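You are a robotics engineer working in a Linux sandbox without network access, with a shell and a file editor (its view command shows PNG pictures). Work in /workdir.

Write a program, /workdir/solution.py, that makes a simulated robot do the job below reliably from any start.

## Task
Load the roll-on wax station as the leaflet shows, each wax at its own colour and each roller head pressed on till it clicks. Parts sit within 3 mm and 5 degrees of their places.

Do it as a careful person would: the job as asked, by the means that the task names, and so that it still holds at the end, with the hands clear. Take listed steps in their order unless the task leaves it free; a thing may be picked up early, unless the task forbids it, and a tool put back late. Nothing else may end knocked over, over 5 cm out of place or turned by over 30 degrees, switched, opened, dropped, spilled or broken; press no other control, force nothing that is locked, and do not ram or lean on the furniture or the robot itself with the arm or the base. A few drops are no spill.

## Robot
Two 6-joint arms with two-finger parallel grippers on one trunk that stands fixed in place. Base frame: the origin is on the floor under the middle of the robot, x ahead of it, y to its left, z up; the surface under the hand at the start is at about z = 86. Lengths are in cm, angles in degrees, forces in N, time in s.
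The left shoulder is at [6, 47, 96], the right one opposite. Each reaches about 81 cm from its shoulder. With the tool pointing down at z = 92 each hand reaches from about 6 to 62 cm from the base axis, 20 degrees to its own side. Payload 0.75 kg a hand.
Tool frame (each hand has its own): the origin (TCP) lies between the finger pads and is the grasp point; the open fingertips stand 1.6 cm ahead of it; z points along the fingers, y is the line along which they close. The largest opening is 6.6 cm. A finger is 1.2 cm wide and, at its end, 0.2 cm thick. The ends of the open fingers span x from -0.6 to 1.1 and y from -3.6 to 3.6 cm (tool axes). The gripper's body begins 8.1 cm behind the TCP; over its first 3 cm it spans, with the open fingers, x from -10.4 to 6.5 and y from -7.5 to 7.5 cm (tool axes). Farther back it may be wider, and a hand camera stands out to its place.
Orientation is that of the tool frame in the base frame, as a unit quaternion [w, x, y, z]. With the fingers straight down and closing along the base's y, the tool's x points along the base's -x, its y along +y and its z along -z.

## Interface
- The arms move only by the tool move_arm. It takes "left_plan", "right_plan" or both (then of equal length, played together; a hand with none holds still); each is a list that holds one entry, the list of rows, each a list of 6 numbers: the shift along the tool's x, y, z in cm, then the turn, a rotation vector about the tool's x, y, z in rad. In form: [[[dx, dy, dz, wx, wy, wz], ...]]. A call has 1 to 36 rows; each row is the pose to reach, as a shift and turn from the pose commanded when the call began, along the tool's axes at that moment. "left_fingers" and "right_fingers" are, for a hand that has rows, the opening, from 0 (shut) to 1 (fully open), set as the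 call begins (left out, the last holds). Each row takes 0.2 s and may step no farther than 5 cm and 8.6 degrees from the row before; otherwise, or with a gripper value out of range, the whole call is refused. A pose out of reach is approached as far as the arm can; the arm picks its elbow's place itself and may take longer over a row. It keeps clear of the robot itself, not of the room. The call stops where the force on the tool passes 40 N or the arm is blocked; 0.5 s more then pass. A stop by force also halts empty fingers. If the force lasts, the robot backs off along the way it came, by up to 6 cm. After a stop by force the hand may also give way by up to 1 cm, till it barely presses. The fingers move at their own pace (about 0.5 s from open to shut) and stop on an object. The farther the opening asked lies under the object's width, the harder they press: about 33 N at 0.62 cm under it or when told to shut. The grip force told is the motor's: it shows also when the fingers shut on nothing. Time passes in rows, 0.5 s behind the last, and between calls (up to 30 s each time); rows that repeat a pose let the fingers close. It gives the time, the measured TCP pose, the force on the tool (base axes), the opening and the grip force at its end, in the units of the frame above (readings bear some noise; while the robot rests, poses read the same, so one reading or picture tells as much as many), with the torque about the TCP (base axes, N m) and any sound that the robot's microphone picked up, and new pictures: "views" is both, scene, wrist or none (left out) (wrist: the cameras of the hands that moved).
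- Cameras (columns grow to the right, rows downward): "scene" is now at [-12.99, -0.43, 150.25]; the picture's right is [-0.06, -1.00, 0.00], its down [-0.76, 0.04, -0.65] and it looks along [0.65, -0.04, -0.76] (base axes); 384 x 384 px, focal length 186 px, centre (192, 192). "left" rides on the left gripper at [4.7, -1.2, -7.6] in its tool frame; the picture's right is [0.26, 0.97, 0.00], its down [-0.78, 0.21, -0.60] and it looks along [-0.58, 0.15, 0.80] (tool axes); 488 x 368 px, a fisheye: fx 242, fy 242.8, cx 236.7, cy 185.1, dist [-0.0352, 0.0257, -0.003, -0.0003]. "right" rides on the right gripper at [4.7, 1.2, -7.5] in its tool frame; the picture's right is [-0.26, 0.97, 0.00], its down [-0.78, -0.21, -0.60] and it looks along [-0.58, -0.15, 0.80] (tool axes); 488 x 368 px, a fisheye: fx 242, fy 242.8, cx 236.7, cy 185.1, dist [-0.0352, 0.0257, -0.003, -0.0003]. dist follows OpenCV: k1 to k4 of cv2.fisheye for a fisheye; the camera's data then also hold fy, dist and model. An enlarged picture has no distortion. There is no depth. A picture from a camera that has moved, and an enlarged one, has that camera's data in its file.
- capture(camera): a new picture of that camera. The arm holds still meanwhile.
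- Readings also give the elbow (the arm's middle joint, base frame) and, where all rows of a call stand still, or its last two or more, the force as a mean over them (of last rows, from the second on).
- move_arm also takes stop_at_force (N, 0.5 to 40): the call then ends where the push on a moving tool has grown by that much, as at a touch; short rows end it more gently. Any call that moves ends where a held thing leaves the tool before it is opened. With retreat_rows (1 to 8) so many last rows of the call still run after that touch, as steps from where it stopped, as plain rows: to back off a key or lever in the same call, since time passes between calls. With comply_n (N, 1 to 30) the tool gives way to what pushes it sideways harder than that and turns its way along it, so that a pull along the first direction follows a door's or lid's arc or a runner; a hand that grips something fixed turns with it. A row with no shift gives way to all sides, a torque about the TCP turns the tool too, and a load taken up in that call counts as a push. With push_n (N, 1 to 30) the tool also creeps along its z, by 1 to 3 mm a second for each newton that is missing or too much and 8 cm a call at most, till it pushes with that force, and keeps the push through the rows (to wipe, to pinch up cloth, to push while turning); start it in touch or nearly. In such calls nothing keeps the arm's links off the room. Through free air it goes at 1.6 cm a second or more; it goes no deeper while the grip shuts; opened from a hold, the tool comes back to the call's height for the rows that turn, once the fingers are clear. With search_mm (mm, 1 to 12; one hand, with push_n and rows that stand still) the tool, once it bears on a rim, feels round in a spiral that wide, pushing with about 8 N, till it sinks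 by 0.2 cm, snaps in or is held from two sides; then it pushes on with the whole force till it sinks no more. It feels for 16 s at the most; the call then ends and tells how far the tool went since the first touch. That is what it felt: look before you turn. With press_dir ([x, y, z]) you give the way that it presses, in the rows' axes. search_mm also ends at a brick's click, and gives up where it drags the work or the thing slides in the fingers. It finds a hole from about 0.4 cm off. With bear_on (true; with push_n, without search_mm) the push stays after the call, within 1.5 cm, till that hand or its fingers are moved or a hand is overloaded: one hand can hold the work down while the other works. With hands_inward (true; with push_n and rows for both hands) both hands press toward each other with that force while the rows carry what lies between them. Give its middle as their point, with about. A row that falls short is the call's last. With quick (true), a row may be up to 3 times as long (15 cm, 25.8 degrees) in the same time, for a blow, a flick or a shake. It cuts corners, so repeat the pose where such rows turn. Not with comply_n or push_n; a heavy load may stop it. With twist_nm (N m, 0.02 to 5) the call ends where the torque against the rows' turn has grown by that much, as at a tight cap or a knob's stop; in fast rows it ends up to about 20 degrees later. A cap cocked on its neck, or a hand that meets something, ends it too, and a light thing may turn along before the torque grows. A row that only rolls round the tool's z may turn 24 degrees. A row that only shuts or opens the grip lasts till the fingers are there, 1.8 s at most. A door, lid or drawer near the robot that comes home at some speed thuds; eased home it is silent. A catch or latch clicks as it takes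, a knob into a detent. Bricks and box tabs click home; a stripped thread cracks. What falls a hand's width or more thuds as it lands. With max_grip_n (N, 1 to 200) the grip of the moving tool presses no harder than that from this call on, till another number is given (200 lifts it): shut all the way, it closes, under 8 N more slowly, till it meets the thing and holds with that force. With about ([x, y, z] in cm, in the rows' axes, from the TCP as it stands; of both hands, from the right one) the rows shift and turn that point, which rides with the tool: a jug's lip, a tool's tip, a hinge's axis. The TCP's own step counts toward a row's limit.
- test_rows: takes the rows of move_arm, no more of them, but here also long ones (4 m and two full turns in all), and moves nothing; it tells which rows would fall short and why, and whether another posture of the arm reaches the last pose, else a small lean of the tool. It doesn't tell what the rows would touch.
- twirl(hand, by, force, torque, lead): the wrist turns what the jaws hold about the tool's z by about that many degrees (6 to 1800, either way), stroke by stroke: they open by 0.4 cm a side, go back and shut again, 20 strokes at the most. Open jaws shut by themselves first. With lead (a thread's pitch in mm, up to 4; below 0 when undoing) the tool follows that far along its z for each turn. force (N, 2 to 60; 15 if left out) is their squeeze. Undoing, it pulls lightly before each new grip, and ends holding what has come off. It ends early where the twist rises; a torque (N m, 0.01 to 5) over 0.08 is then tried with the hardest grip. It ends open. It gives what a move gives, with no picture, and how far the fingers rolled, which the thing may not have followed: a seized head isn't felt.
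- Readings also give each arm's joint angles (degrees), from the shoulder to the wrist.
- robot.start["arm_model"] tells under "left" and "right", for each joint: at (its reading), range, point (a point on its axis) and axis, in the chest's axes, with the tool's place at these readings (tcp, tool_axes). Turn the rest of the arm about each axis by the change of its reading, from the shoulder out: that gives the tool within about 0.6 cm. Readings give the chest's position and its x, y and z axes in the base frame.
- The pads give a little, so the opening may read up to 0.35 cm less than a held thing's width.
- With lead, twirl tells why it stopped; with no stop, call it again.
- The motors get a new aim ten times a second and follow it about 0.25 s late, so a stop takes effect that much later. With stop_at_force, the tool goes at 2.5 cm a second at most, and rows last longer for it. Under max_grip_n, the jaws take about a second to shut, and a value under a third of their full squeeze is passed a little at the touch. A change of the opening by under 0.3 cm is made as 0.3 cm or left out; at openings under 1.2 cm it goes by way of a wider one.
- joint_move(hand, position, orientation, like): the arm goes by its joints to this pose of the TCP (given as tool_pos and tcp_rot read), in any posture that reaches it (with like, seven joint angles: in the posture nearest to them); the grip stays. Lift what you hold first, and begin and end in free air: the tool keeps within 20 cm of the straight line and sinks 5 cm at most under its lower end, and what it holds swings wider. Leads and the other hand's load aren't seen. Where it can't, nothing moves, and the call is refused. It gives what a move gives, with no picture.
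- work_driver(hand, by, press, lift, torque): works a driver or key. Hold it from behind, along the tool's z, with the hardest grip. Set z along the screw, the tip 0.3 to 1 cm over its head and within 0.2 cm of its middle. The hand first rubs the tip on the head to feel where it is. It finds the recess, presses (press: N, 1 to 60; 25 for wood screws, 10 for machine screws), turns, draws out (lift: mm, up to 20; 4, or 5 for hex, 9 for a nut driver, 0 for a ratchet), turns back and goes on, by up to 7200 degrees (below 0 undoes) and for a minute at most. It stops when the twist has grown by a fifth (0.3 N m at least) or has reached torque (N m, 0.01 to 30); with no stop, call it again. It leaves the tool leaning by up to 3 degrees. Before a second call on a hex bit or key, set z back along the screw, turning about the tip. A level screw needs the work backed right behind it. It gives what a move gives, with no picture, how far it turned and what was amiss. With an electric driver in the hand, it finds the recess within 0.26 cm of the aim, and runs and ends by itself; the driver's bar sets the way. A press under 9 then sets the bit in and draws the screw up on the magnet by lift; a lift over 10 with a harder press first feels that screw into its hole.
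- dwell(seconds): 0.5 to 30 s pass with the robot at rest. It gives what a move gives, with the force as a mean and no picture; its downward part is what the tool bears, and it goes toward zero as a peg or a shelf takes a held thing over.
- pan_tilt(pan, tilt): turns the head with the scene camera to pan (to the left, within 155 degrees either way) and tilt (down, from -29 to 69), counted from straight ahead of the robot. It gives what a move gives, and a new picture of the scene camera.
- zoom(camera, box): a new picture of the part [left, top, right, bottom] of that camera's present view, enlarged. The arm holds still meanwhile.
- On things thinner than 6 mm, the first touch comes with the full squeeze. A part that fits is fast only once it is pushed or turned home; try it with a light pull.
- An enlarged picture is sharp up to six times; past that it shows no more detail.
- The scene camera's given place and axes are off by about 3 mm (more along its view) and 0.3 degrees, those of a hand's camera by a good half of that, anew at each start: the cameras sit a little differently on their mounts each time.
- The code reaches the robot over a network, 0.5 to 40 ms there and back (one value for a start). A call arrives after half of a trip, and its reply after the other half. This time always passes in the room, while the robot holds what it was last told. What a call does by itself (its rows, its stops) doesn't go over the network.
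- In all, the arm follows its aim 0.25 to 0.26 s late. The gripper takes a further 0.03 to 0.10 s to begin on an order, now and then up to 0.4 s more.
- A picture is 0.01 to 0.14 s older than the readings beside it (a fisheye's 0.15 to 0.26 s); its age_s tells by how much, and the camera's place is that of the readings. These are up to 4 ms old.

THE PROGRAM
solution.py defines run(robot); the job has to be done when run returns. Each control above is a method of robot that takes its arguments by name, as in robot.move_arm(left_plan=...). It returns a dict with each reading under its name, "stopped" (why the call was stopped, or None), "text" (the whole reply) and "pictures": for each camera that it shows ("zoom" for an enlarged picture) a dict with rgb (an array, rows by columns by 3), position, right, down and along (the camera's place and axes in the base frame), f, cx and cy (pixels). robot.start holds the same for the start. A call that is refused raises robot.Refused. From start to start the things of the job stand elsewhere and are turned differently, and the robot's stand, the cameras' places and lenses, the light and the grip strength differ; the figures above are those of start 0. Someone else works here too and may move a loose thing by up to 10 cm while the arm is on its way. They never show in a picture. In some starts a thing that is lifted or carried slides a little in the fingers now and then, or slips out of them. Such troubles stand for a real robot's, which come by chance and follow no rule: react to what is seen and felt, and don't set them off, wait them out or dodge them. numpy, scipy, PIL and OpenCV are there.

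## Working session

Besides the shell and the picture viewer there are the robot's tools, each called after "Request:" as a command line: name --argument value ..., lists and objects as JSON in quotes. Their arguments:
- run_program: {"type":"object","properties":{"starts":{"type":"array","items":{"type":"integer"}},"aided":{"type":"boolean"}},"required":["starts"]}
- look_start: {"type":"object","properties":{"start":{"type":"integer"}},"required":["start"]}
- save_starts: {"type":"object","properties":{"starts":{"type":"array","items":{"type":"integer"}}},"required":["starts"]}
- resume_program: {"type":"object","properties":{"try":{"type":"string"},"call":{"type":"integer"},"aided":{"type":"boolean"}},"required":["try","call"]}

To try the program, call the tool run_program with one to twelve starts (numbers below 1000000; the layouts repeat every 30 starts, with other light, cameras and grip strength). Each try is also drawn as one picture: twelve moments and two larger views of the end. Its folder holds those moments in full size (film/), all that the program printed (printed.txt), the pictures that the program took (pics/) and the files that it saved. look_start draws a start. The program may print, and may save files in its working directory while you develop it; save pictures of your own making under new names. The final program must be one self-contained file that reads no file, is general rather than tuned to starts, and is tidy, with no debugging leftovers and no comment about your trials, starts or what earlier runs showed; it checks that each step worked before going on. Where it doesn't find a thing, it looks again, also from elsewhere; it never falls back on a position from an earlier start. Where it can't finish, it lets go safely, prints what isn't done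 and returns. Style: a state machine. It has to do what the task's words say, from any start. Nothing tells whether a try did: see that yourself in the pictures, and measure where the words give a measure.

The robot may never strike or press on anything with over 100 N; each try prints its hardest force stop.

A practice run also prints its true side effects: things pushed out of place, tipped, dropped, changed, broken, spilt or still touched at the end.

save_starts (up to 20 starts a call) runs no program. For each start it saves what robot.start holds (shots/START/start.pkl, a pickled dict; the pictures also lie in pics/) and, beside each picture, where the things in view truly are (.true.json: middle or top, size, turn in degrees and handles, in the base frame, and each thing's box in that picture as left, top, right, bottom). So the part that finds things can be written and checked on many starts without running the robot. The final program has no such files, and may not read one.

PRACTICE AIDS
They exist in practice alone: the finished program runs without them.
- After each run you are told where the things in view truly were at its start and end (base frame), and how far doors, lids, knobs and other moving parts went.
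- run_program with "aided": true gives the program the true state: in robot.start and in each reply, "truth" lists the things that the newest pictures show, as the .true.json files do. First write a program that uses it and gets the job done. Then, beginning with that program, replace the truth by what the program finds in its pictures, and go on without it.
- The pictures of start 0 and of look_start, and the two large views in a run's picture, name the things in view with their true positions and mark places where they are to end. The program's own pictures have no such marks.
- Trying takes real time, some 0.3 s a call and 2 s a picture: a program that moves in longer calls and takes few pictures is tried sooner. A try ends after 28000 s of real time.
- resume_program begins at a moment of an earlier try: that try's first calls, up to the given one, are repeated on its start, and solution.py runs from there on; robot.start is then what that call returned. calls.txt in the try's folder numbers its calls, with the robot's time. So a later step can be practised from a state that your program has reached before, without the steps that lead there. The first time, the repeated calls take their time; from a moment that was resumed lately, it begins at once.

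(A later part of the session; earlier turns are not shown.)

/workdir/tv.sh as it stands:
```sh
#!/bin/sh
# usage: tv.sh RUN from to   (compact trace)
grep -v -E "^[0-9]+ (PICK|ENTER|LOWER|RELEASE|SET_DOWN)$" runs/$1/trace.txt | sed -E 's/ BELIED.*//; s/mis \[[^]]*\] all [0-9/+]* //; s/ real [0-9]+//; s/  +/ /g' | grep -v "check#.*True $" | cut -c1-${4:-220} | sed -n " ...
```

View /workdir/v/a.png

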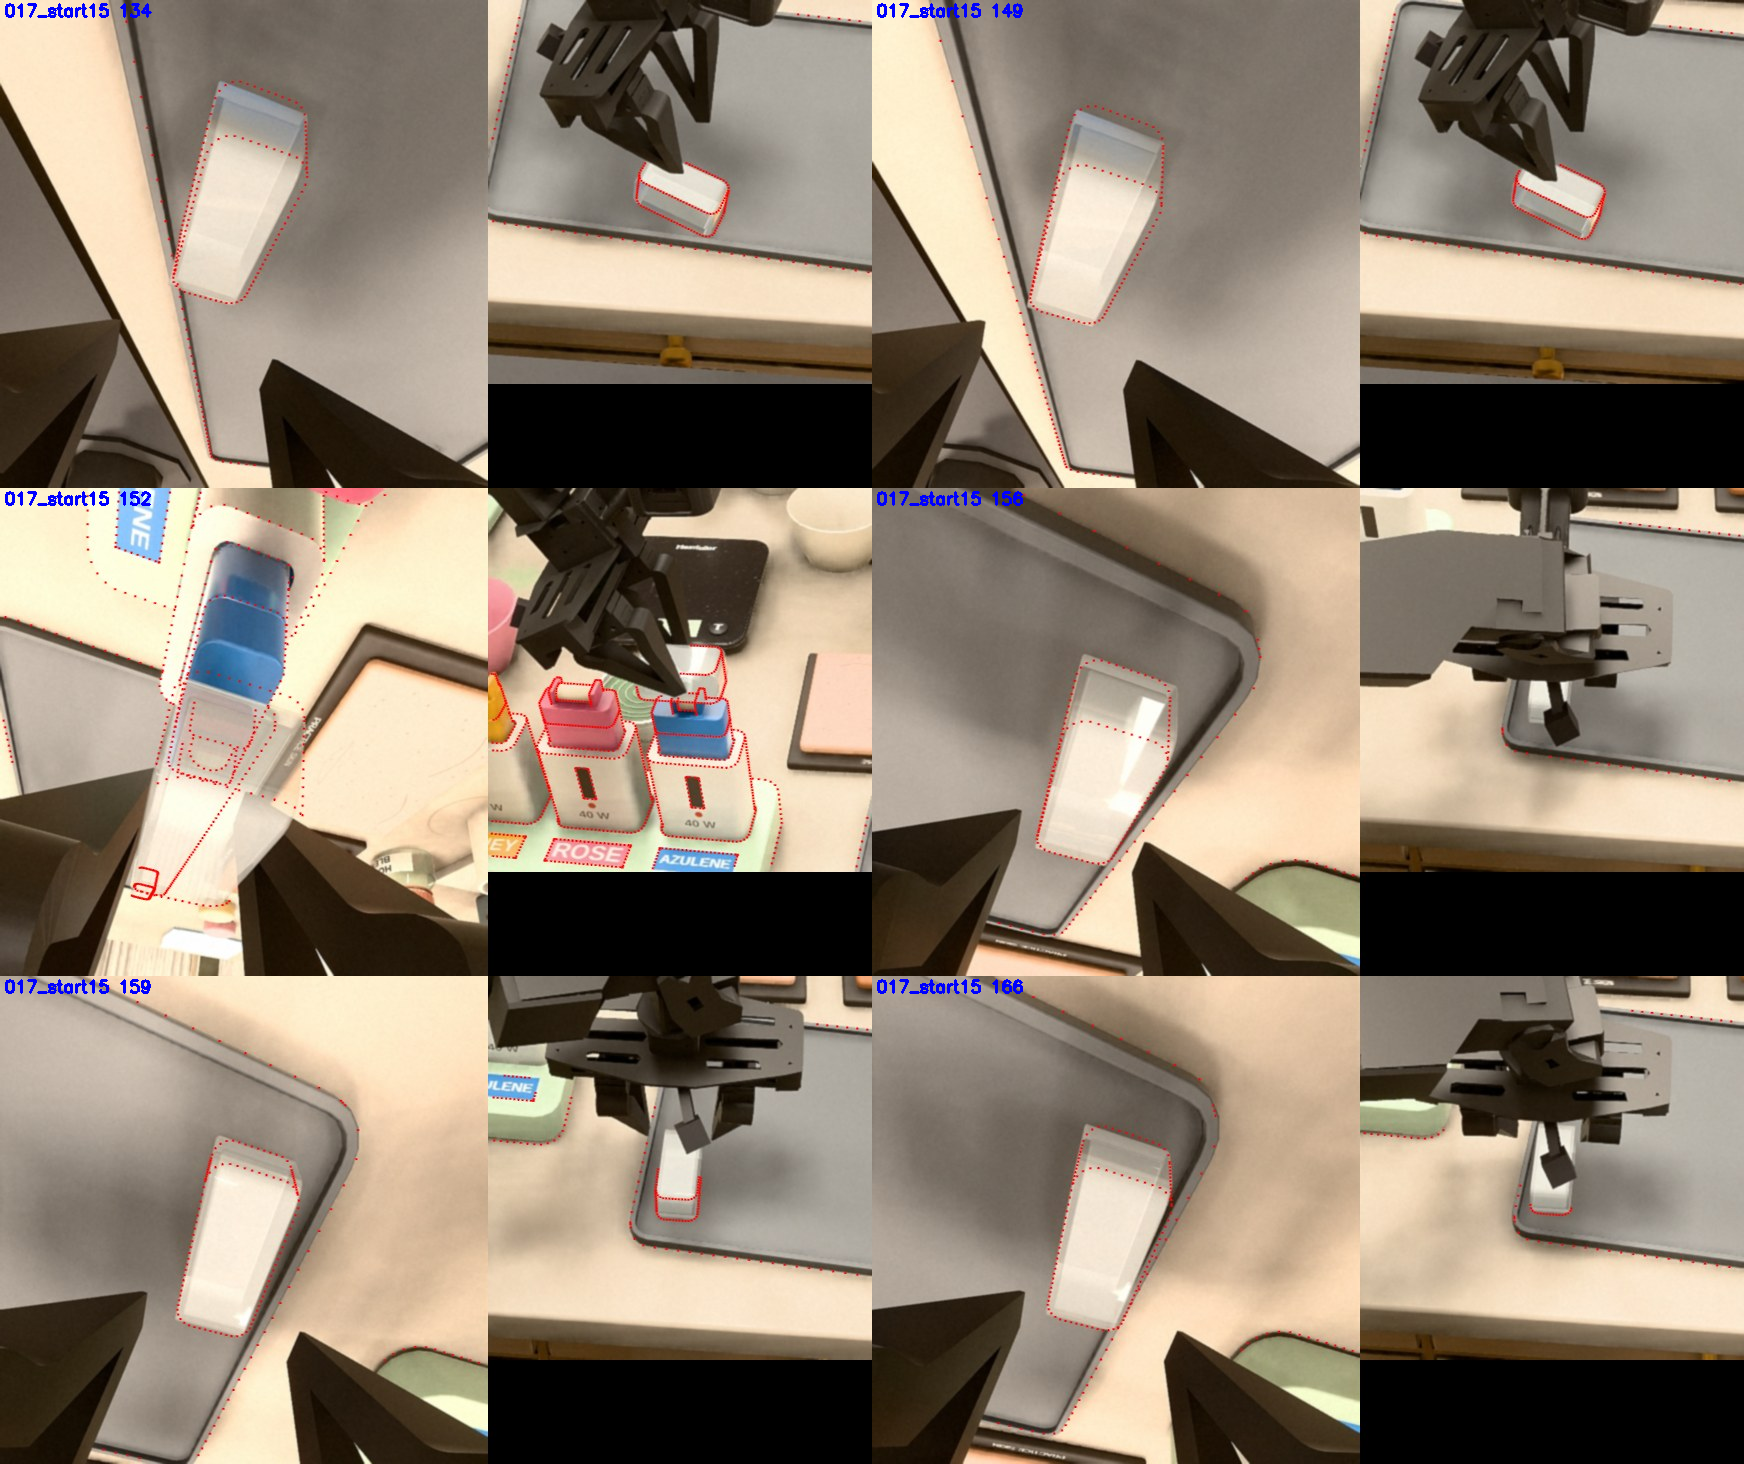

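```bash
cd /workdir; ./tv.sh 017_start12 1 3000 170 | grep -v -E " (steer|go|check#.*True|SEARCH|RECOVER)" | grep -A24 -m1 "DROP heater"; echo =====;  ./tv.sh 017_start18 1 3000 190 | grep -v -E " (steer|go|check#.*True|SEARCH|RECOVER|down#)" | grep -A62 -m1 "DROP heater"
```

```text
157 DROP heater [44.49 2.23 105.21] low 13.9 up [-.09 -.08 .99]
159 REPLY 70 None {'heard': 'thud'}
161 TROUBLE Trouble('dropped')
162 LOST heater [44.37 2.21 105.48]
172 FOUND heater [51.6 -.36 88.08] up [.01 1 .02]
172 find#17 ('refill', 'heater') missing []
172 MOVE heater [43.7 -11.05 91.3] right to [39.57 -7.84 86.4] tilt 10 w 3.7 cost 11.9 call 81
191 look#19 r | heater [-.03 -.05 -0][-.1 .1 -.3] 178/184+182/193 | tool [.1 .04 .37][.1 .1 .1] 29/95+96/96
209 look#21 r | tool [-.02 -.09 .11][.4 .2 .3] 17/58+2/18 | hold [.01 -.01 -.08][.1 -.1 -0] 158/168+134/136
214 look#22 r | tool [.06 .04 .09][.2 .1 0] 20/58+0/18 | hold [.01 -0 -0][0 0 -.2] 145/153+122/130
226 look#23 r | heater [.02 -.19 -.01][-0 .1 -0] 182/184+176/193 | tool [-0 -.02 -.02][-.1 .1 -.2] 50/95+32/65
226 MOVE heater [39.45 -7.95 91.29] left final [35.99 30.73 87.4] tilt 30 w 3.7 cost 3.7 call 117
242 look#26 l | heater [.02 -.01 -.01][-.1 -.2 .1] 148/148+178/185 | tool [-.04 -.08 .07][-.4 .4 -.8] 54/89+0/0
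259 look#28 l | dock [-.03 -.01 -0][-0 -.2 0] 61/69+367/415 | tool [.02 .06 -.19][-.1 .2 -.1] 18/31+23/24 | hold [.15 .03 -.02][-0 -.1 .2] 132/135+116/126
265 look#29 l | dock [.01 .02 -0][0 -.2 -.1] 102/109+269/319 | tool [-.04 -.09 -.08][0 0 .2] 5/31+25/25 | hold [.01 -.01 -.02][.4 .1 .1] 155/165+107/113
275 look#30 l | dock [0 -.02 -.01][-0 -.2 .1] 91/101+261/318 | tool [.02 .03 .03][-.1 -0 -.1] 1/31+25/25 | hold [-0 0 0][-0 0 -.2] 152/156+106/115
290 look#31 l | heater [-.03 -.05 .01][-.2 0 .1] 146/147+118/125 | tool [.01 .01 .01][.3 .1 -.1] 55/89+55/73
290 MOVE azulene refill [37.68 -.99 92] left to [32.37 2.16 86.4] tilt 30 w 2.2 cost 1.3 call 171
300 look#34 l | refill [.02 -.03 -.02][0 -.1 -.1] 132/136+173/176 | tool [-.12 .13 .07][.3 -.1 0] 45/92+51/51
314 look#36 l | tool [-.07 -.21 -.13][-.4 -.2 -.5] 7/54+0/0 | hold [.06 .03 -.02][-.8 -.3 -.5] 137/173+37/42
326 look#37 l | refill [.04 .09 .02][.1 -.2 -.9] 141/189+67/77 | tool [.02 -0 .04][.1 .2 .2] 42/92+0/0
344 FINISH
=====
168 DROP heater [45.65 3.28 96.61] low 5.6 up [-.01 .04 1]
171 TROUBLE Trouble('dropped')
172 LOST heater [45.68 3.22 96.78]
184 FOUND heater [55.31 -.84 89.31] up [-1 .02 0]
184 find#11 ('refill', 'heater') missing []
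184 MOVE heater [45.65 -6.6 91.3] left to [45.33 4.42 86.4] tilt 50 w 3.7 cost 8.8 call 47
206 look#13 l | heater [.02 -.05 .02][-.3 -.2 -.1] 121/125+177/185 | tool [-.15 .11 0][-0 .2 -.1] 59/91+67/70
217 LOST rose refill [36.12 6.76 92]
217 check#14 False rrefi:101/201
217 TROUBLE Trouble('something has been moved')
240 LOST azulene head [32.71 -3.22 87.53]
240 check#16 False hheat:104/151 hheat:11/150 ahead:48/183
240 TROUBLE Trouble('something has been moved')
264 look#19 l | tool [.62 -.21 -.15][-.6 .7 .1] 4/39+26/26 | hold [-.16 .02 -.06][.9 -.2 -.1] 138/163+136/137
273 look#20 l | heater [.41 .6 0][-.1 0 .9] 25/156+86/176 | tool [.19 .19 .11][-0 .4 .6] 8/95+28/96
273 LOST heater [32.54 3.98 91.3]
286 FOUND rose refill [33.41 1.1 87.39] up [-.01 1 -.03]
286 find#22 ('refill', 'heater') missing ['heater']
319 FOUND heater [43.89 2.79 88.28] up [0 1 -0]
319 FOUND azulene head [31.34 -5 87.43] up [-0 1 .01]
319 find#25 ('heater', 'refill', 'head', 'cover') missing []
319 MOVE heater [45.46 -16.4 91.3] right to [30.93 14.42 86] tilt 50 w 3.7 cost 11.0 call 107
362 look#27 r | heater [.02 -.03 .02][-.2 -0 .3] 114/120+174/178 | tool [-.07 -.06 .15][-0 -.3 -.4] 54/82+95/95
365 look#28 r | heater [-.01 -.01 .01][-.2 0 .1] 130/144+138/142 | tool [-.03 .01 .03][-.1 -.1 0] 49/95+90/95
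379 look#30 r | tool [-.12 .1 .1][-0 .2 .1] 18/56+69/93 | hold [.02 -.01 -0][.3 .1 .3] 130/157+114/126
394 look#31 r | heater [-.06 .01 .01][-.2 .1 .3] 139/153+131/141 | tool [.02 -.05 0][-.1 -.1 .1] 11/95+70/96
394 MOVE heater [30.93 14.27 90.91] left final [43.56 21.93 87.41] tilt 20 w 3.7 cost 0.1 call 147
411 look#34 l | heater [.01 -.07 -.03][-.3 -.1 -.7] 180/181+183/206 | tool [.02 .14 -.01][.3 -.1 .1] 51/91+64/68
420 look#36 l | dock [.01 -0 .01][-.1 0 .2] 113/118+334/374 | tool [-.16 .03 -.04][.3 -.2 -.2] 3/33+10/23 | hold [-.07 .02 0][-.4 .1 -.6] 153/164+132/152
423 look#37 l | dock [0 -.01 .02][-.1 .1 0] 118/125+316/362 | tool [-0 -.01 -.03][0 -.1 .1] 7/33+15/23 | hold [0 0 -.01][-.1 0 -.2] 146/162+140/152
436 look#38 l | heater [-.02 -.01 -.04][-.4 -.1 -.6] 141/159+147/159 | tool [0 .08 .06][-.1 -.1 .3] 49/91+67/95
436 MOVE azulene refill [38.03 -8.41 92] right to [45.33 -15.58 86.4] tilt 20 w 2.2 cost 0.6 call 184
461 look#41 r | refill [-.04 -.01 .02][-.1 .2 -.6] 162/201+117/130 | tool [-.04 .08 .04][-0 .5 .2] 51/95+0/0
473 look#43 r | tool [-.06 .01 .16][-0 .3 .2] 45/93+11/57 | hold [-.07 -.06 .01][.5 .1 .7] 125/173+108/113
486 look#44 r | refill [-.11 .08 .01][-.1 .2 .2] 152/201+127/129 | tool [-.07 .02 -.07][-0 .3 -0] 61/95+45/56
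486 MOVE rose refill [33.41 1.1 87.39] right to [32.73 22.52 87.1] tilt 32 w 5.0 cost 11.1 call 216
504 look#47 r | refill [-.17 .25 -.15][-.2 -0 -.4] 185/190+172/185 | tool [-.04 .05 .14][.4 .5 -.3] 24/91+83/96
508 look#48 r | refill [-.08 .09 -.03][.2 .3 -.3] 186/189+171/178 | tool [-.09 0 -.08][.5 -.2 -.5] 38/89+96/96
515 DROP rose refill [32.93 1.12 94.7] low 6.3 up [-.04 .97 -.22]
517 REPLY 231 None {'heard': 'thud'}
518 TROUBLE Trouble('dropped')
519 LOST rose refill [32.76 1.04 94.45]
534 FOUND rose refill [33.29 1.63 87.43] up [-.02 1 -.03]
534 find#50 ('refill', 'heater') missing []
534 MOVE azulene head [31.34 -5 87.43] left to [29.53 14.42 87.1] tilt 41 w 5.0 cost 6.2 call 243
558 look#52 l | head [-.04 -.01 .19][0 .8 -0] 52/114+0/0 | tool [.09 .28 .6][-.6 -1.1 .3] 42/89+0/0
558 LOST azulene head [31.53 -5.02 87.42]
558 TROUBLE Trouble("the azulene head isn't where it was")
575 find#54 ('refill', 'heater') missing []
591 FOUND azulene head [31.36 -5 87.43] up [-0 1 .01]
591 find#57 ('heater', 'refill', 'head', 'cover') missing []
591 MOVE azulene head [31.36 -5 87.43] left to [29.53 14.42 87.1] tilt 41 w 5.0 cost 6.2 call 267
614 look#59 l | head [-.04 -.01 .16][0 .6 -0] 56/114+0/0 | tool [.02 .02 -.07][.8 .2 .1] 44/89+0/0
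614 LOST azulene head [31.51 -5.03 87.42]
614 TROUBLE Trouble("the azulene head isn't where it was")
630 find#61 ('refill', 'heater') missing []
646 FOUND azulene head [31.37 -5 87.42] up [-0 1 .01]
646 find#64 ('heater', 'refill', 'head', 'cover') missing []
646 MOVE heater [43.89 2.79 88.28] left to [32.73 41.82 87.85] tilt 20 w 6.5 cost 12.4 call 290
667 look#66 l | heater [-.02 -.06 -.92][.7 -.8 .1] 85/221+69/178 | tool [-.28 .17 .2][.6 .5 .3] 49/90+0/0
667 LOST heater [44.63 2.24 88.15]
667 TROUBLE Trouble("the heater isn't where it was")
682 find#68 ('refill', 'heater') missing ['heater']
```

```bash
cd /workdir; ls; ls dev dev/old runs; wc -l dev/[a-h]_*.py; cat mk.sh mkd.sh tv.sh
```

```text
__pycache__
dev
layouts.py
mk.sh
mkd.sh
mo.py
pics
runs
shots
solution.py
start0
stats.py
tools.py
tv.sh
v
dev:
P.pkl
a_geom.py
b_parts.py
base0.py
c_vision.py
d_kin.py
dbg.py
dbg2.py
drop.py
e_arm.py
ed.py
exp_common.py
f_plan.py
g_scene.py
grip0.py
h_job.py
old
p1.py
p2.py
rp.py
t1.py
t10.py
t11.py
t12.py
t13.py
t14.py
t2.py
t3.pkl
t3.py
t4.pkl
t4.py
t5.py
t6.py
t7.py
t8.py
t9.py
u1.py
u2.py
u3.py
u4.py
x1.py
x2.py
x3.py
x4.py

dev/old:
a_geom.py
b_parts.py
base0.py
c_vision.py
d_kin.py
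dbg.py
dbg2.py
e_arm.py
exp_common.py
f_plan.py
g_scene.py
grip0.py
h_job.py
p1.py
p2.py
rp.py
t1.py
t10.py
t11.py
t12.py
t13.py
t14.py
t2.py
t3.py
t4.py
t5.py
t6.py
t7.py
t8.py
t9.py
v16
x1.py
x2.py
x3.py
x4.py

runs:
002_start1
003_start0
004_start0
005_start0
006_start0
007_start3
008_start3
008_start5
009_start5
010_start3
011_start1
012_start5
013_start0
013_start11
013_start14
013_start4
013_start5
013_start9
014_start1
014_start3
015_start0
015_start1
015_start10
015_start11
015_start12
015_start2
015_start4
015_start5
015_start6
015_start7
015_start8
015_start9
016_start0
016_start12
016_start13
016_start14
016_start2
016_start4
016_start6
016_start7
016_start8
016_start9
017_start1
017_start12
017_start15
017_start16
017_start17
017_start18
017_start3
017_start8
  185 dev/a_geom.py
   74 dev/b_parts.py
  261 dev/c_vision.py
   63 dev/d_kin.py
  193 dev/e_arm.py
  258 dev/f_plan.py
  362 dev/g_scene.py
  293 dev/h_job.py
 1689 total
#!/bin/sh
# usage: mk.sh files...   (concatenates dev pieces into solution.py)
cd /workdir/dev; cat "$@" | grep -v '^from tools import' > ../solution.py; python3 -m py_compile ../solution.py
#!/bin/sh
cd /workdir; ./mk.sh a_geom.py b_parts.py c_vision.py d_kin.py e_arm.py f_plan.py g_scene.py h_job.py dbg.py dbg2.py "$@"
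#!/bin/sh
# usage: tv.sh RUN from to   (compact trace)
grep -v -E "^[0-9]+ (PICK|ENTER|LOWER|RELEASE|SET_DOWN)$" runs/$1/trace.txt | sed -E 's/ BELIED.*//; s/mis \[[^]]*\] all [0-9/+]* //; s/ real [0-9]+//; s/  +/ /g' | grep -v "check#.*True $" | cut -c1-${4:-220} | sed -n "$2,$3p"
```

```bash
cd /workdir/dev; cat a_geom.py b_parts.py
```

```text
from collections import namedtuple
from contextlib import suppress
from enum import Enum, auto
from itertools import product

import cv2
import numpy as np
from scipy.spatial import ConvexHull
from scipy.spatial.transform import Rotation

# ---------------------------------------------------------------- geometry (cm, degrees)

UP = np.array([0.0, 0.0, 1.0])


def rot(axis, degrees):
    return Rotation.from_euler(axis, degrees, degrees=True).as_matrix()


def pose(R=np.eye(3), p=(0, 0, 0)):
    T = np.eye(4)
    T[:3, :3], T[:3, 3] = R, p
    return T


def shift(x=0.0, y=0.0, z=0.0):
    return pose(p=(x, y, z))


def tool_down(position, heading, tilt):
    """A tool pose with the fingers down, tilted toward the heading."""
    return pose(rot("z", heading) @ rot("y", 180 - tilt), position)


def inv(T):
    return pose(T[:3, :3].T, -T[:3, :3].T @ T[:3, 3])


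def apply(T, points):
    return np.asarray(points) @ T[:3, :3].T + T[:3, 3]


def to_vector(T):
    """Shift (cm) and turn (rad) of a pose."""
    return np.r_[T[:3, 3], Rotation.from_matrix(T[:3, :3]).as_rotvec()]


def from_vector(v):
    return pose(Rotation.from_rotvec(v[3:]).as_matrix(), v[:3])


def gap(A, B):
    """Distance (cm) and angle (degrees) between two poses."""
    v = to_vector(inv(A) @ B)
    return np.linalg.norm(v[:3]), np.degrees(np.linalg.norm(v[3:]))


def unit(v):
    return v / np.maximum(np.linalg.norm(v, axis=-1, keepdims=True), 1e-9)


def spread(x, y, z, rx, ry, rz):
    """Standard deviations of a pose, given in cm and degrees."""
    return np.r_[x, y, z, np.radians([rx, ry, rz])]


def ramp(value, low, high):
    return np.clip((value - low) / (high - low), 0.0, 1.0)


class Hull:
    """A convex solid. To an eye outside, it hides what lies behind it, as if it were larger by margin."""

    def __init__(self, corners, margin=-0.03):
        self.corners, self.margin = np.array(corners, float), margin
        self.planes = np.unique(ConvexHull(self.corners).equations.round(5), axis=0)
        self.centre = (self.corners.min(0) + self.corners.max(0)) / 2
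        self.radius = np.linalg.norm(self.corners - self.centre, axis=1).max()

    def distance(self, points):
        """Distance to the farthest face plane; below zero inside."""
        return (points @ self.planes[:, :3].T + self.planes[:, 3]).max(-1)

    def hides(self, eye, points):
        hidden = np.zeros(len(points), bool)
        rays = points - eye
        near = np.linalg.norm(np.cross(unit(rays), self.centre - eye), axis=1) < self.radius + 0.5
        if near.any():
            start = self.planes[:, :3] @ eye + self.planes[:, 3] - self.margin
            slope = rays[near] @ self.planes[:, :3].T
            slope[np.abs(slope) < 1e-9] = 1e-9
            cut = -start / slope
            enter = np.where(slope < 0, cut, 0.0).max(1)
            leave = np.where(slope > 0, cut, 1.0).min(1)
            hidden[near] = (enter < leave) & (start.max() > 0)
        return hidden

    def edges(self, eye):
        """Points, tangents and outward directions along its outline, which is darker than the rest."""
        rays = unit(self.corners - eye)
        ahead = unit(self.centre - eye)
        across = unit(np.cross(ahead, [0.0, 1.0, 0.0]))
        flat = rays @ np.c_[across, np.cross(ahead, across)] / (rays @ ahead)[:, None]
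        loop = self.corners[ConvexHull(flat).vertices]
        groups = []
        for a, b in zip(loop, np.roll(loop, 1, 0)):
            points = np.linspace(a, b, int(np.linalg.norm(b - a) / 0.08) + 2)[1:-1]
            points = points[points[:, 2] > -1.5]
            groups.append((points, np.tile(unit(b - a), (len(points), 1)), unit(points - self.centre), "dark"))
        return groups


def box(xs, ys, zs):
    return [(x, y, z) for x in xs for y in ys for z in zs]


def outline(a, b, r, step):
    """Points and outward normals along a rounded rectangle of half sizes a, b."""
    points, normals = [], []
    arcs = max(2, int(round(1.57 * r / step)))
    for k, (sx, sy) in enumerate([(1, 1), (-1, 1), (-1, -1), (1, -1)]):
        corner = np.array([sx * (a - r), sy * (b - r)])
        for turn in (k + (np.arange(arcs) + 0.5) / arcs) * np.pi / 2:
            normal = np.array([np.cos(turn), np.sin(turn)])
            points.append(corner + r * normal)
            normals.append(normal)
        normal = np.array([np.cos((k + 1) * np.pi / 2), np.sin((k + 1) * np.pi / 2)])
        length = 2 * ((a, b)[k % 2] - r)
        count = int(round(length / step))
        for along in (np.arange(count) + 0.5) / max(count, 1) * length:
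            points.append(corner + r * normal + along * np.array([-normal[1], normal[0]]))
            normals.append(normal)
    return np.array(points), np.array(normals)


class Prism:
    """A rounded box along its own z. Its edges are named by the cue that falls off across them.

    rim: the cue of its outline; top: the cue round its top face, where that is seen.
    A prism without height is a print or the mouth of a hole, and has only its top edge.
    """

    def __init__(self, size, r, zs, rim=None, top=None, at=np.eye(4), step=0.3, opaque=True):
        self.half, self.r, self.zs = np.array(size) / 2, r, zs
        self.rim, self.top, self.at, self.step, self.opaque = rim, top, at, step, opaque
        self.ring, self.normals = outline(*self.half, r, step)
        self.hull = None
        if zs[1] > zs[0]:
            turns = np.radians([0, 22.5, 45, 67.5, 90])
            quarter = self.half - r + r * np.c_[np.cos(turns), np.sin(turns)]
            self.hull = Hull(apply(at, [(sx * x, sy * y, z) for x, y in quarter
                                        for sx in (1, -1) for sy in (1, -1) for z in zs]))

    def hides(self, eye, points):
        return self.hull.hides(eye, points) if self.hull and self.opaque else np.zeros(len(points), bool)

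    def edges(self, eye):
        """Points, tangents, outward directions and cues of the edges that face the eye."""
        eye = apply(inv(self.at), eye)
        side = np.c_[self.normals, np.zeros(len(self.ring))]
        side_seen = ((eye[:2] - self.ring) * self.normals).sum(1) > 0
        tangent = np.cross(UP, side)
        groups = []
        for z, sign in ((self.zs[1], 1), (self.zs[0], -1)):
            points = np.c_[self.ring, np.full(len(self.ring), z)]
            cap_seen = (eye[2] - z) * sign > 0
            if sign > 0 and cap_seen and self.top:
                groups.append((points, tangent, side, self.top))
            elif self.rim:
                on = side_seen != cap_seen
                groups.append((points[on], tangent[on], side[on] + sign * UP, self.rim))
        if self.rim:
            count = max(2, int((self.zs[1] - self.zs[0]) / self.step))
            heights = self.zs[0] + (np.arange(count) + 0.5) / count * (self.zs[1] - self.zs[0])
            for signs in np.array([(1, 1), (-1, 1), (-1, -1), (1, -1)]):
                corner = signs * (self.half - self.r)
                toward = eye[:2] - corner
                opening = np.arccos(min(1.0, self.r / np.linalg.norm(toward)))
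                for turn in np.arctan2(toward[1], toward[0]) + np.array([opening, -opening]):
                    normal = np.array([np.cos(turn), np.sin(turn)])
                    if (normal * signs >= 0).all():
                        points = np.c_[np.tile(corner + self.r * normal, (count, 1)), heights]
                        groups.append((points, np.tile(UP, (count, 1)), np.tile([*normal, 0], (count, 1)), self.rim))
        R = self.at[:3, :3]
        return [(apply(self.at, p), t @ R.T, o @ R.T, cue) for p, t, o, cue in groups if len(p)]


# ---------------------------------------------------------------- shapes
# A part's frame: origin in the middle of its underside, x along its width, z up.

COLOURS = ("honey", "rose", "azulene")
ROLLER_WIDTH = {"honey": 4.0, "rose": 2.4, "azulene": 1.2}
BAY_PITCH, BAY_Y = 8.0, 1.0
TABLE, TRAY_FLOOR = 86.0, 86.4
SIZES = {"dock": (25.5, 10.7, 3.4), "tray": (41.0, 20.5, 0.9), "heater": (6.5, 3.7, 9.8),
         "refill": (5.0, 2.2, 11.2), "head": (5.0, 2.2, 2.8), "cover": (5.6, 2.8, 2.6)}


def dock_shape(_):
    shape = [Prism((25.5, 10.7), 1.6, (0, 3.4), rim="any", step=0.5)]
    for k, colour in enumerate(COLOURS):
        x = (k - 1) * BAY_PITCH
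        shape.append(Prism((6.66, 3.88), 0.9, (3.4, 3.4), top="hole", at=shift(x, BAY_Y)))
        shape.append(Prism((5.8, 2.0), 0.02, (3.4, 3.4), top=colour + " label", at=shift(x, -3.1)))
    return shape


def tray_shape(_):
    return [Prism((41.0, 20.5), 1.5, (0, 0.8), rim="dark", step=0.8, opaque=False)]


def prints(size, corner, depth, height, cue):
    """The same print on the front and the back of a part."""
    return [Prism(size, corner, (depth / 2, depth / 2), top=cue, at=pose(rot("x", angle), (0, 0, height)), step=0.4)
            for angle in (90, -90)]


def heater_shape(_):
    return [Prism((6.5, 3.7), 0.83, (0, 9.8), rim="any", top="white"),
            Prism((5.1, 2.3), 0.45, (9.8, 9.8), top="hole"), *prints((0.96, 3.23), 0.12, 3.71, 6.93, "hole")]


def refill_shape(colour):
    return [Prism((4.97, 2.18), 0.5, (0, 10.35), rim=colour),
            Prism((4.2, 1.5), 0.32, (10.35, 11.18), rim="white"), *prints((3.0, 5.5), 0.02, 2.19, 4.72, "white")]


def head_shape(colour):
    width = ROLLER_WIDTH[colour]
    across = rot("y", 90)
    ears = [Prism((1.8, 1.6), 0.2, (x - 0.15, x + 0.15), rim=colour, at=pose(across, (0, 0, 1.9)), step=0.2)
            for x in (-width / 2 - 0.21, width / 2 + 0.21)]
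    roller = Prism((1.18, 1.18), 0.589, (-width / 2, width / 2), rim="white", at=pose(across, (0, 0, 2.12)), step=0.2)
    return [Prism((4.98, 2.17), 0.5, (0, 1.57), rim=colour, step=0.2), roller] + ears


def cover_shape(_):
    return [Prism((5.62, 2.82), 0.67, (0, 2.55), rim="faint", top="clear", step=0.2, opaque=False)]


SHAPES = {"dock": dock_shape, "tray": tray_shape, "heater": heater_shape,
          "refill": refill_shape, "head": head_shape, "cover": cover_shape}
PAD = np.array([0.4, 0.0, 1.1])       # where the fingers touch, in the tool's frame


def finger_corners(side, opening, whole=True):
    """A finger in the tool's frame, from sections (z, span in x, span in y beyond the opening)."""
    sections = [(1.52, (-0.1, 0.87), (-0.03, 0.15)), (-3.7, (-1.89, 1.92), (0.45, 2.4))]
    if whole:
        sections += [(-5.2, (-2.7, 2.9), (0.5, 2.6)), (-7.6, (-2.0, 2.0), (0.5, 2.6))]
    return [(x, side * (opening / 2 + y), z) for z, xs, ys in sections for x in xs for y in ys]


def housing_corners(camera_y):
    """The gripper's rail, its two camera housings and its motor, in the tool's frame."""
    return [box((-2.0, 2.2), (-7.5, 7.5), (-9.9, -7.4)),
            box((2.0, 6.5), (camera_y - 1.0, camera_y + 1.0), (-9.2, -6.9)),
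            [(x, y, z) for x, z in ((-10.4, -9.6), (-3.5, -12.5), (-11.8, -12.6), (-4.0, -14.6)) for y in (-2.6, 2.6)],
            box((-4.0, 3.0), (-3.5, 3.5), (-23.0, -9.0))]
```

```bash
cd /workdir/dev; cat c_vision.py d_kin.py
```

```text
# ---------------------------------------------------------------- fitting models to pictures

HUES = {"honey": (46, 15, 0.17), "rose": (327, 25, 0.05), "azulene": (206, 22, 0.15)}   # hue, range, least saturation
TINTS = {"honey label": (0.5, 0.5, -1), "rose label": (0.7, -1, 0.3), "azulene label": (-1, 0, 1)}
BRIGHTER_BY = {"white": 30, "clear": 20, "hole": -30, "dark": -50, "any": 30, "faint": 20}
PALE = ("white", "clear", "any", "faint")               # edges that may be lost in glare


class Frame:
    """A pose, relative to a parent frame, with the shape that sits there."""

    def __init__(self, T, shape=(), parent=None, name=""):
        self.T, self.shape, self.parent, self.name = T, shape, parent, name

    @property
    def world(self):
        return self.T if self.parent is None else self.parent.world @ self.T

    def rides_on(self, other):
        return self is other or (self.parent is not None and self.parent.rides_on(other))

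    def attach(self, parent):
        world = self.world
        self.parent, self.T = parent, world if parent is None else inv(parent.world) @ world

    def hides(self, eye, points):
        back = inv(self.world)
        eye, points = apply(back, eye), apply(back, points)
        hidden = np.zeros(len(points), bool)
        for solid in self.shape:
            hidden |= solid.hides(eye, points)
        return hidden


class View:
    """A picture, the frames of its camera and of the robot's parts in the way, and the cue maps drawn from it."""

    def __init__(self, picture, camera, in_the_way=()):
        self.camera, self.in_the_way = camera, in_the_way
        self.rgb = cv2.GaussianBlur(picture["rgb"].astype(np.float32), (0, 0), 0.8)
        self.size = np.array(self.rgb.shape[1::-1])
        self.f = np.array([picture["f"], picture.get("fy", picture["f"])])
        self.middle = np.array([picture["cx"], picture["cy"]]) - 0.5
        self.dist = picture.get("dist")
        self.maps = {}

    def frozen(self):
        """The view, kept as it is when the arms move on."""
        self.in_the_way = [Frame(frame.world, frame.shape) for frame in self.in_the_way]
        if self.camera.parent:
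            self.camera = Frame(self.camera.world)
        return self

    def project(self, points):
        """Pixels of points that are given in the camera's frame."""
        if self.dist is None:
            return points[..., :2] / np.maximum(points[..., 2:], 0.5) * self.f + self.middle
        radius = np.maximum(np.linalg.norm(points[..., :2], axis=-1, keepdims=True), 1e-9)
        angle = np.minimum(np.arctan2(radius, points[..., 2:]), 1.6)
        bent = angle * (1 + sum(k * angle ** (2 * n + 2) for n, k in enumerate(self.dist)))
        return points[..., :2] / radius * bent * self.f + self.middle

    def pixels(self, points):
        return self.project(apply(inv(self.camera.world), points))

    def inside(self, pixels, border=3):
        ok = ((pixels > border) & (pixels < self.size - 1 - border)).all(-1)
        if self.dist is not None:
            ok &= np.linalg.norm(pixels - self.middle, axis=-1) < 225
        return ok

    def saturation(self, points):
        """The median saturation at the points, or None if the robot or the picture's border hides most of them."""
        seen = self.inside(self.pixels(points))
        for frame in self.in_the_way:
            seen &= ~frame.hides(self.camera.world[:3, 3], points)
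        if seen.mean() < 0.6:
            return None
        colours = look_up(self.rgb, self.pixels(points[seen]))
        return np.median(np.ptp(colours, axis=1) / (colours.max(1) + 1))

    def unexplained(self, bodies):
        """A map that is 0 on the bodies, apart from broad ones that others may stand on."""
        mask = np.ones(self.rgb.shape[:2], np.float32)
        for body in bodies:
            for solid in body.shape:
                rings = [np.c_[solid.ring + 0.3 * solid.normals, np.full(len(solid.ring), z)] for z in solid.zs]
                pixels = self.pixels(apply(body.world @ solid.at, np.concatenate(rings)))
                if solid.half.max() < 10 and self.inside(pixels).any():
                    cv2.fillConvexPoly(mask, cv2.convexHull(pixels.round().astype(np.int32)), 0.0)
        return mask

    def cue(self, name, blur=0):
        """A map that is higher, by about 1, on the inner side of edges of that kind."""
        if (name, blur) not in self.maps:
            self.maps[name, blur] = cv2.GaussianBlur(self.cue(name), (0, 0), blur) if blur else self.draw_cue(name)
        return self.maps[name, blur]

    def draw_cue(self, name):
        if name in HUES:
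            hue, saturation, value = np.moveaxis(cv2.cvtColor(self.rgb / 255, cv2.COLOR_RGB2HSV), 2, 0)
            middle, width, least = HUES[name]
            off = np.abs((hue - middle + 180) % 360 - 180)
            vivid = np.sqrt(ramp(saturation * ramp(value, 0.1, 0.35), least, least + 0.3))
            cue = (1 - ramp(off, width, width + 8)) * vivid
        elif name in TINTS:
            cue = self.rgb @ TINTS[name] / 15
        else:
            cue = self.rgb.min(2) / BRIGHTER_BY[name]
        return cue.astype(np.float32)


def look_up(image, pixels):
    flat = pixels.reshape(-1, pixels.shape[-2], 2).astype(np.float32)
    values = cv2.remap(image, flat, None, cv2.INTER_LINEAR, borderMode=cv2.BORDER_REPLICATE)
    return values.reshape(pixels.shape[:-1] + image.shape[2:])


class Edges:
    """The model edges of some bodies that one view should show; a sketch has a few of them, in the picture or not."""

    def __init__(self, view, bodies, blockers, sketch=False):
        self.view = view
        camera = view.camera.world
        eye = camera[:3, 3]
        rows = [(np.zeros((0, 3)),) * 3 + (np.zeros(0, str), np.zeros(0, int))]
        for k, body in enumerate(bodies):
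            T = body.world
            for solid in body.shape:
                for p, t, o, cue in solid.edges(apply(inv(T), eye)):
                    rows.append((apply(T, p), t @ T[:3, :3].T, o @ T[:3, :3].T, np.full(len(p), cue), np.full(len(p), k)))
        points, tangents, outward, cues, owners = (np.concatenate(column) for column in zip(*rows))
        if sketch:
            seen = np.arange(len(points)) % (len(points) // (40 + 30 * len(bodies)) + 1) == 0
        else:
            seen = view.inside(view.pixels(points)) & ((points - eye) @ camera[:3, 2] > 1.0)
        for blocker in blockers if sketch else [*blockers, *view.in_the_way]:
            test = seen.copy()
            if len(blocker.shape) == 1 and blocker in bodies:
                test &= owners != bodies.index(blocker)
            seen[test] = ~blocker.hides(eye, points[test])
        pixels = view.pixels(points)
        along = unit(view.pixels(points + 0.02 * tangents) - pixels)
        normals = np.c_[-along[:, 1], along[:, 0]]
        normals *= np.sign(((view.pixels(points + 0.02 * outward) - pixels) * normals).sum(1))[:, None]
        self.bodies, self.points, self.cues, self.owners = bodies, points[seen], cues[seen], owners[seen]
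        self.pixels, self.normals = pixels[seen], normals[seen]
        self.scale = view.f[0] / np.linalg.norm(self.points - eye, axis=1)

    def __len__(self):
        return len(self.points)

    def jacobian(self, frames):
        """How the pixels move with a small shift and turn of each of the frames."""
        slopes = np.stack([(self.view.pixels(self.points + 0.01 * e) - self.pixels) / 0.01 for e in np.eye(3)], -1)
        blocks = []
        for frame in frames:
            sign = np.array([body.rides_on(frame) for body in self.bodies], float)[self.owners]
            sign -= self.view.camera.rides_on(frame)
            T = frame.world
            axes, arms = T[:3, :3].T, self.points - T[:3, 3]
            motion = np.concatenate([np.broadcast_to(axes, (len(self), 3, 3)), np.cross(axes, arms[:, None])], 1)
            blocks.append(sign[:, None, None] * slopes @ motion.transpose(0, 2, 1))
        return np.concatenate(blocks, 2)

    def contrast(self, pixels, reach):
        """How well edges at these pixels (..., n, 2) would fit, from what lies reach pixels to their sides."""
        score = np.zeros(pixels.shape[:-1], np.float32)
        for cue in set(self.cues):
            on = self.cues == cue
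            image, step = self.view.cue(cue, round(reach / 2, 1)), reach * self.normals[on]
            fall = look_up(image, pixels[..., on, :] - step) - look_up(image, pixels[..., on, :] + step)
            score[..., on] = 0.4 * np.minimum(np.abs(fall), 1) if cue in ("any", "faint") else np.clip(fall, -0.3, 1)
        return score * self.view.inside(pixels, 0)

    def in_glare(self):
        sides = look_up(self.view.rgb, np.array([self.pixels + k * self.normals for k in (-3, 3)]))
        return (sides.min((0, 2)) > 243) & np.isin(self.cues, PALE)

    def candidates(self, reach):
        """Offsets along the normals at which the picture has a fitting edge, and their worth."""
        offsets = np.arange(-reach - 3, reach + 4.0)
        lines = self.pixels[:, None] + offsets[:, None] * self.normals[:, None]
        aside = 1.2 * np.c_[-self.normals[:, 1], self.normals[:, 0]][:, None]
        colour = sum(look_up(self.view.rgb, lines + k * aside) for k in (-1, 0, 1)) / 3
        slope = np.linalg.norm(colour[:, 2:] - colour[:, :-2], axis=2) / 2
        before, peak, after = slope[:, 1:-3], slope[:, 2:-2], slope[:, 3:-1]
        worth = peak ** 2 / (peak ** 2 + 4.0 ** 2) * (peak > before) * (peak >= after) * self.view.inside(lines[:, 3:-3], 1)
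        for cue in set(self.cues):
            on = self.cues == cue
            profile = look_up(self.view.cue(cue), lines[on])
            fall = profile[:, :-6] - profile[:, 6:]
            worth[on] *= 0.5 if cue in ("any", "faint") else 0.03 + ramp(fall, 0.05, 0.6)
        exact = offsets[3:-3] + 0.5 * np.clip((after - before) / np.maximum(2 * peak - before - after, 1e-6), -1, 1)
        best = np.argsort(-worth, axis=1)[:, :4]
        return np.take_along_axis(exact, best, 1), np.take_along_axis(worth, best, 1)


def scan(views, masks, bodies, shifts, reach):
    """The mean contrast on the bodies' edges for each of the shifts, from what lies reach cm to their sides."""
    total, shown = 0.0, 0
    for view, mask in zip(views, masks):
        edges = Edges(view, bodies, bodies, sketch=True)
        pixels = view.pixels(edges.points + shifts[:, None])
        total += (edges.contrast(pixels, round(reach * edges.scale.mean() + 0.5)) * look_up(mask, pixels)).mean(1)
        shown += view.inside(pixels, 0).mean(1)
    return total / np.maximum(shown, 1)


def sweep(views, bodies, blockers, frame, sigma, reaches=(6, 3), count=1500):
    """Moves a frame to the pose nearby at which the edges meet most contrast. Returns the mean contrast."""
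    random, score = np.random.default_rng(0), 0.0
    edges = [e for e in (Edges(view, bodies, blockers) for view in views) if len(e)]
    if not edges:
        return score
    slopes = [e.jacobian([frame]).astype(np.float32) for e in edges]
    trials = np.vstack([np.zeros(6), random.normal(size=(count, 6)) * sigma])
    for reach in [reaches[0]] + list(reaches) + [reaches[-1]]:
        scores = sum(e.contrast(e.pixels + (J @ trials.T).transpose(2, 0, 1), reach).sum(1) for e, J in zip(edges, slopes))
        scores = scores / sum(map(len, edges))
        order = np.argsort(-scores + 0.002 * ((trials / sigma) ** 2).sum(1))[:count // 30]
        best, score = trials[order], scores[order[0]]
        noise = random.multivariate_normal(np.zeros(6), 0.3 * np.cov(best.T) + np.diag(0.03 * sigma) ** 2, count // 2)
        trials = np.vstack([best, best[(len(best) * random.random(len(noise)) ** 2).astype(int)] + noise])
    frame.T = frame.T @ from_vector(best[0])
    return score


def refine(views, bodies, blockers, priors, reaches=(8, 5, 3)):
    """Fits frames to the edges in the views. priors maps each frame to its expected pose and spread.

    Returns, for each body and view, how many of its edge points were found and how many should show.
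    """
    frames = list(priors)
    stiffness = np.concatenate([priors[f][1] for f in frames]) ** -2.0
    for reach in reaches:
        edges = [e for e in (Edges(view, bodies, blockers) for view in views) if len(e)]
        if not edges:
            return {body: np.zeros((len(views), 2)) for body in bodies}
        J = np.concatenate([np.einsum("ni,nij->nj", e.normals, e.jacobian(frames)) for e in edges])
        offsets, worth = (np.concatenate(column) for column in zip(*[e.candidates(reach + 2) for e in edges]))
        noise = np.concatenate([np.hypot(0.45, 0.025 * e.scale) for e in edges])
        away = np.concatenate([to_vector(inv(priors[f][0]) @ f.T) for f in frames])
        step = np.zeros(len(away))
        for width in reach * np.array([0.6, 0.5, 0.4, 0.3, 0.25, 0.2, 0.2]):
            miss = offsets - (J @ step)[:, None]
            share = worth * np.exp(-0.5 * (miss / np.hypot(width, noise)[:, None]) ** 2)
            share /= share.sum(1, keepdims=True) + 0.15
            weight = share.sum(1) / noise ** 2 / 4
            normal = (J.T * weight) @ J + np.diag(stiffness)
            step += np.linalg.solve(normal, J.T @ ((share * miss).sum(1) / noise ** 2 / 4) - stiffness * (away + step))
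        for k, frame in enumerate(frames):
            frame.T = frame.T @ from_vector(step[6 * k:6 * k + 6])
    found = (worth * (np.abs(miss) < 2.2 * noise[:, None])).max(1) > 0.2
    due = found | ~np.concatenate([e.in_glare() for e in edges])
    counts = np.zeros((len(bodies), len(views), 2))
    owners, sources = np.concatenate([(e.owners, np.full(len(e), views.index(e.view))) for e in edges], 1)
    np.add.at(counts, (owners, sources), np.c_[found, due])
    return dict(zip(bodies, counts))


# ---------------------------------------------------------------- the arm's linkage
# Joint angles: swivel, upper arm from upright, elbow, forearm roll, wrist pitch, tool roll.

UPPER_ARM, FOREARM, WRIST_TO_TCP, UPPER_ARM_BEND = 30.59, 30.0, 19.98, 11.31
LONGEST_SPAN = 58.3
JOINT_LOW = np.array([-110, -70, 20, -110, 18, -168.0])
JOINT_HIGH = np.array([110, 65, 165, 110, 121, 168.0])


def turn(axis, degrees):
    """Turns about y or z, for any array of angles."""
    c, s = np.cos(np.radians(degrees)), np.sin(np.radians(degrees))
    i, j = (2, 0) if axis == "y" else (0, 1)
    R = np.tile(np.eye(3), np.shape(c) + (1, 1))
    R[..., i, i], R[..., i, j], R[..., j, i], R[..., j, j] = c, -s, s, c
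    return R


def linkage(shoulder, q):
    """The tool's pose for joint angles (..., 6), and the axis and a point of each joint."""
    q = np.moveaxis(q, -1, 0)
    swivel = turn("z", q[0])
    elbow = shoulder + UPPER_ARM * (swivel @ turn("y", q[1] + UPPER_ARM_BEND))[..., 2]
    forearm = swivel @ turn("y", q[1] + q[2]) @ turn("z", q[3])
    wrist = elbow + FOREARM * forearm[..., 2]
    T = np.tile(np.eye(4), q.shape[1:] + (1, 1))
    T[..., :3, :3] = forearm @ turn("y", q[4]) @ turn("z", q[5])
    T[..., :3, 3] = wrist + WRIST_TO_TCP * T[..., :3, 2]
    axes = [swivel[..., 2], swivel[..., 1], swivel[..., 1], forearm[..., 2], forearm[..., 1], T[..., :3, 2]]
    return T, axes, [shoulder, shoulder, elbow, wrist, wrist, wrist]


def wrist_offset(shoulder, T):
    return T[..., :3, 3] - WRIST_TO_TCP * T[..., :3, 2] - shoulder


def joints_for(shoulder, T):
    """Joint angles for tool poses (..., 4, 4), with the elbow up and the wrist bent down."""
    def angle(cosine):
        return np.degrees(np.arccos(np.clip(cosine, -1, 1)))

    def bearing(y, x):
        return np.degrees(np.arctan2(y, x))
    reach = wrist_offset(shoulder, T)
    span = np.linalg.norm(reach, axis=-1)
    rise = angle((span ** 2 + UPPER_ARM ** 2 - FOREARM ** 2) / (2 * UPPER_ARM * span))
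    q0 = bearing(reach[..., 1], reach[..., 0])
    q1 = angle(reach[..., 2] / span) - rise - UPPER_ARM_BEND
    q2 = angle((span ** 2 - UPPER_ARM ** 2 - FOREARM ** 2) / (2 * UPPER_ARM * FOREARM)) + UPPER_ARM_BEND
    W = np.swapaxes(turn("z", q0) @ turn("y", q1 + q2), -1, -2) @ T[..., :3, :3]
    return np.stack([q0, q1, q2, bearing(W[..., 1, 2], W[..., 0, 2]), angle(W[..., 2, 2]),
                     bearing(W[..., 2, 1], -W[..., 2, 0])], -1)


def strain(shoulder, T):
    """How awkward tool poses are for the arm; infinite out of its reach."""
    q = joints_for(shoulder, T)
    span = np.linalg.norm(wrist_offset(shoulder, T), axis=-1)
    slack = np.minimum(q - JOINT_LOW, JOINT_HIGH - q).min(-1)
    cost = 2 * ramp(span, 50, LONGEST_SPAN) ** 2 + 2 * ramp(-slack, -20, 0) ** 2 + 0.3 * (q[..., 5] / 150) ** 2
    return np.where((span < LONGEST_SPAN) & (slack > 0), cost, np.inf)
```

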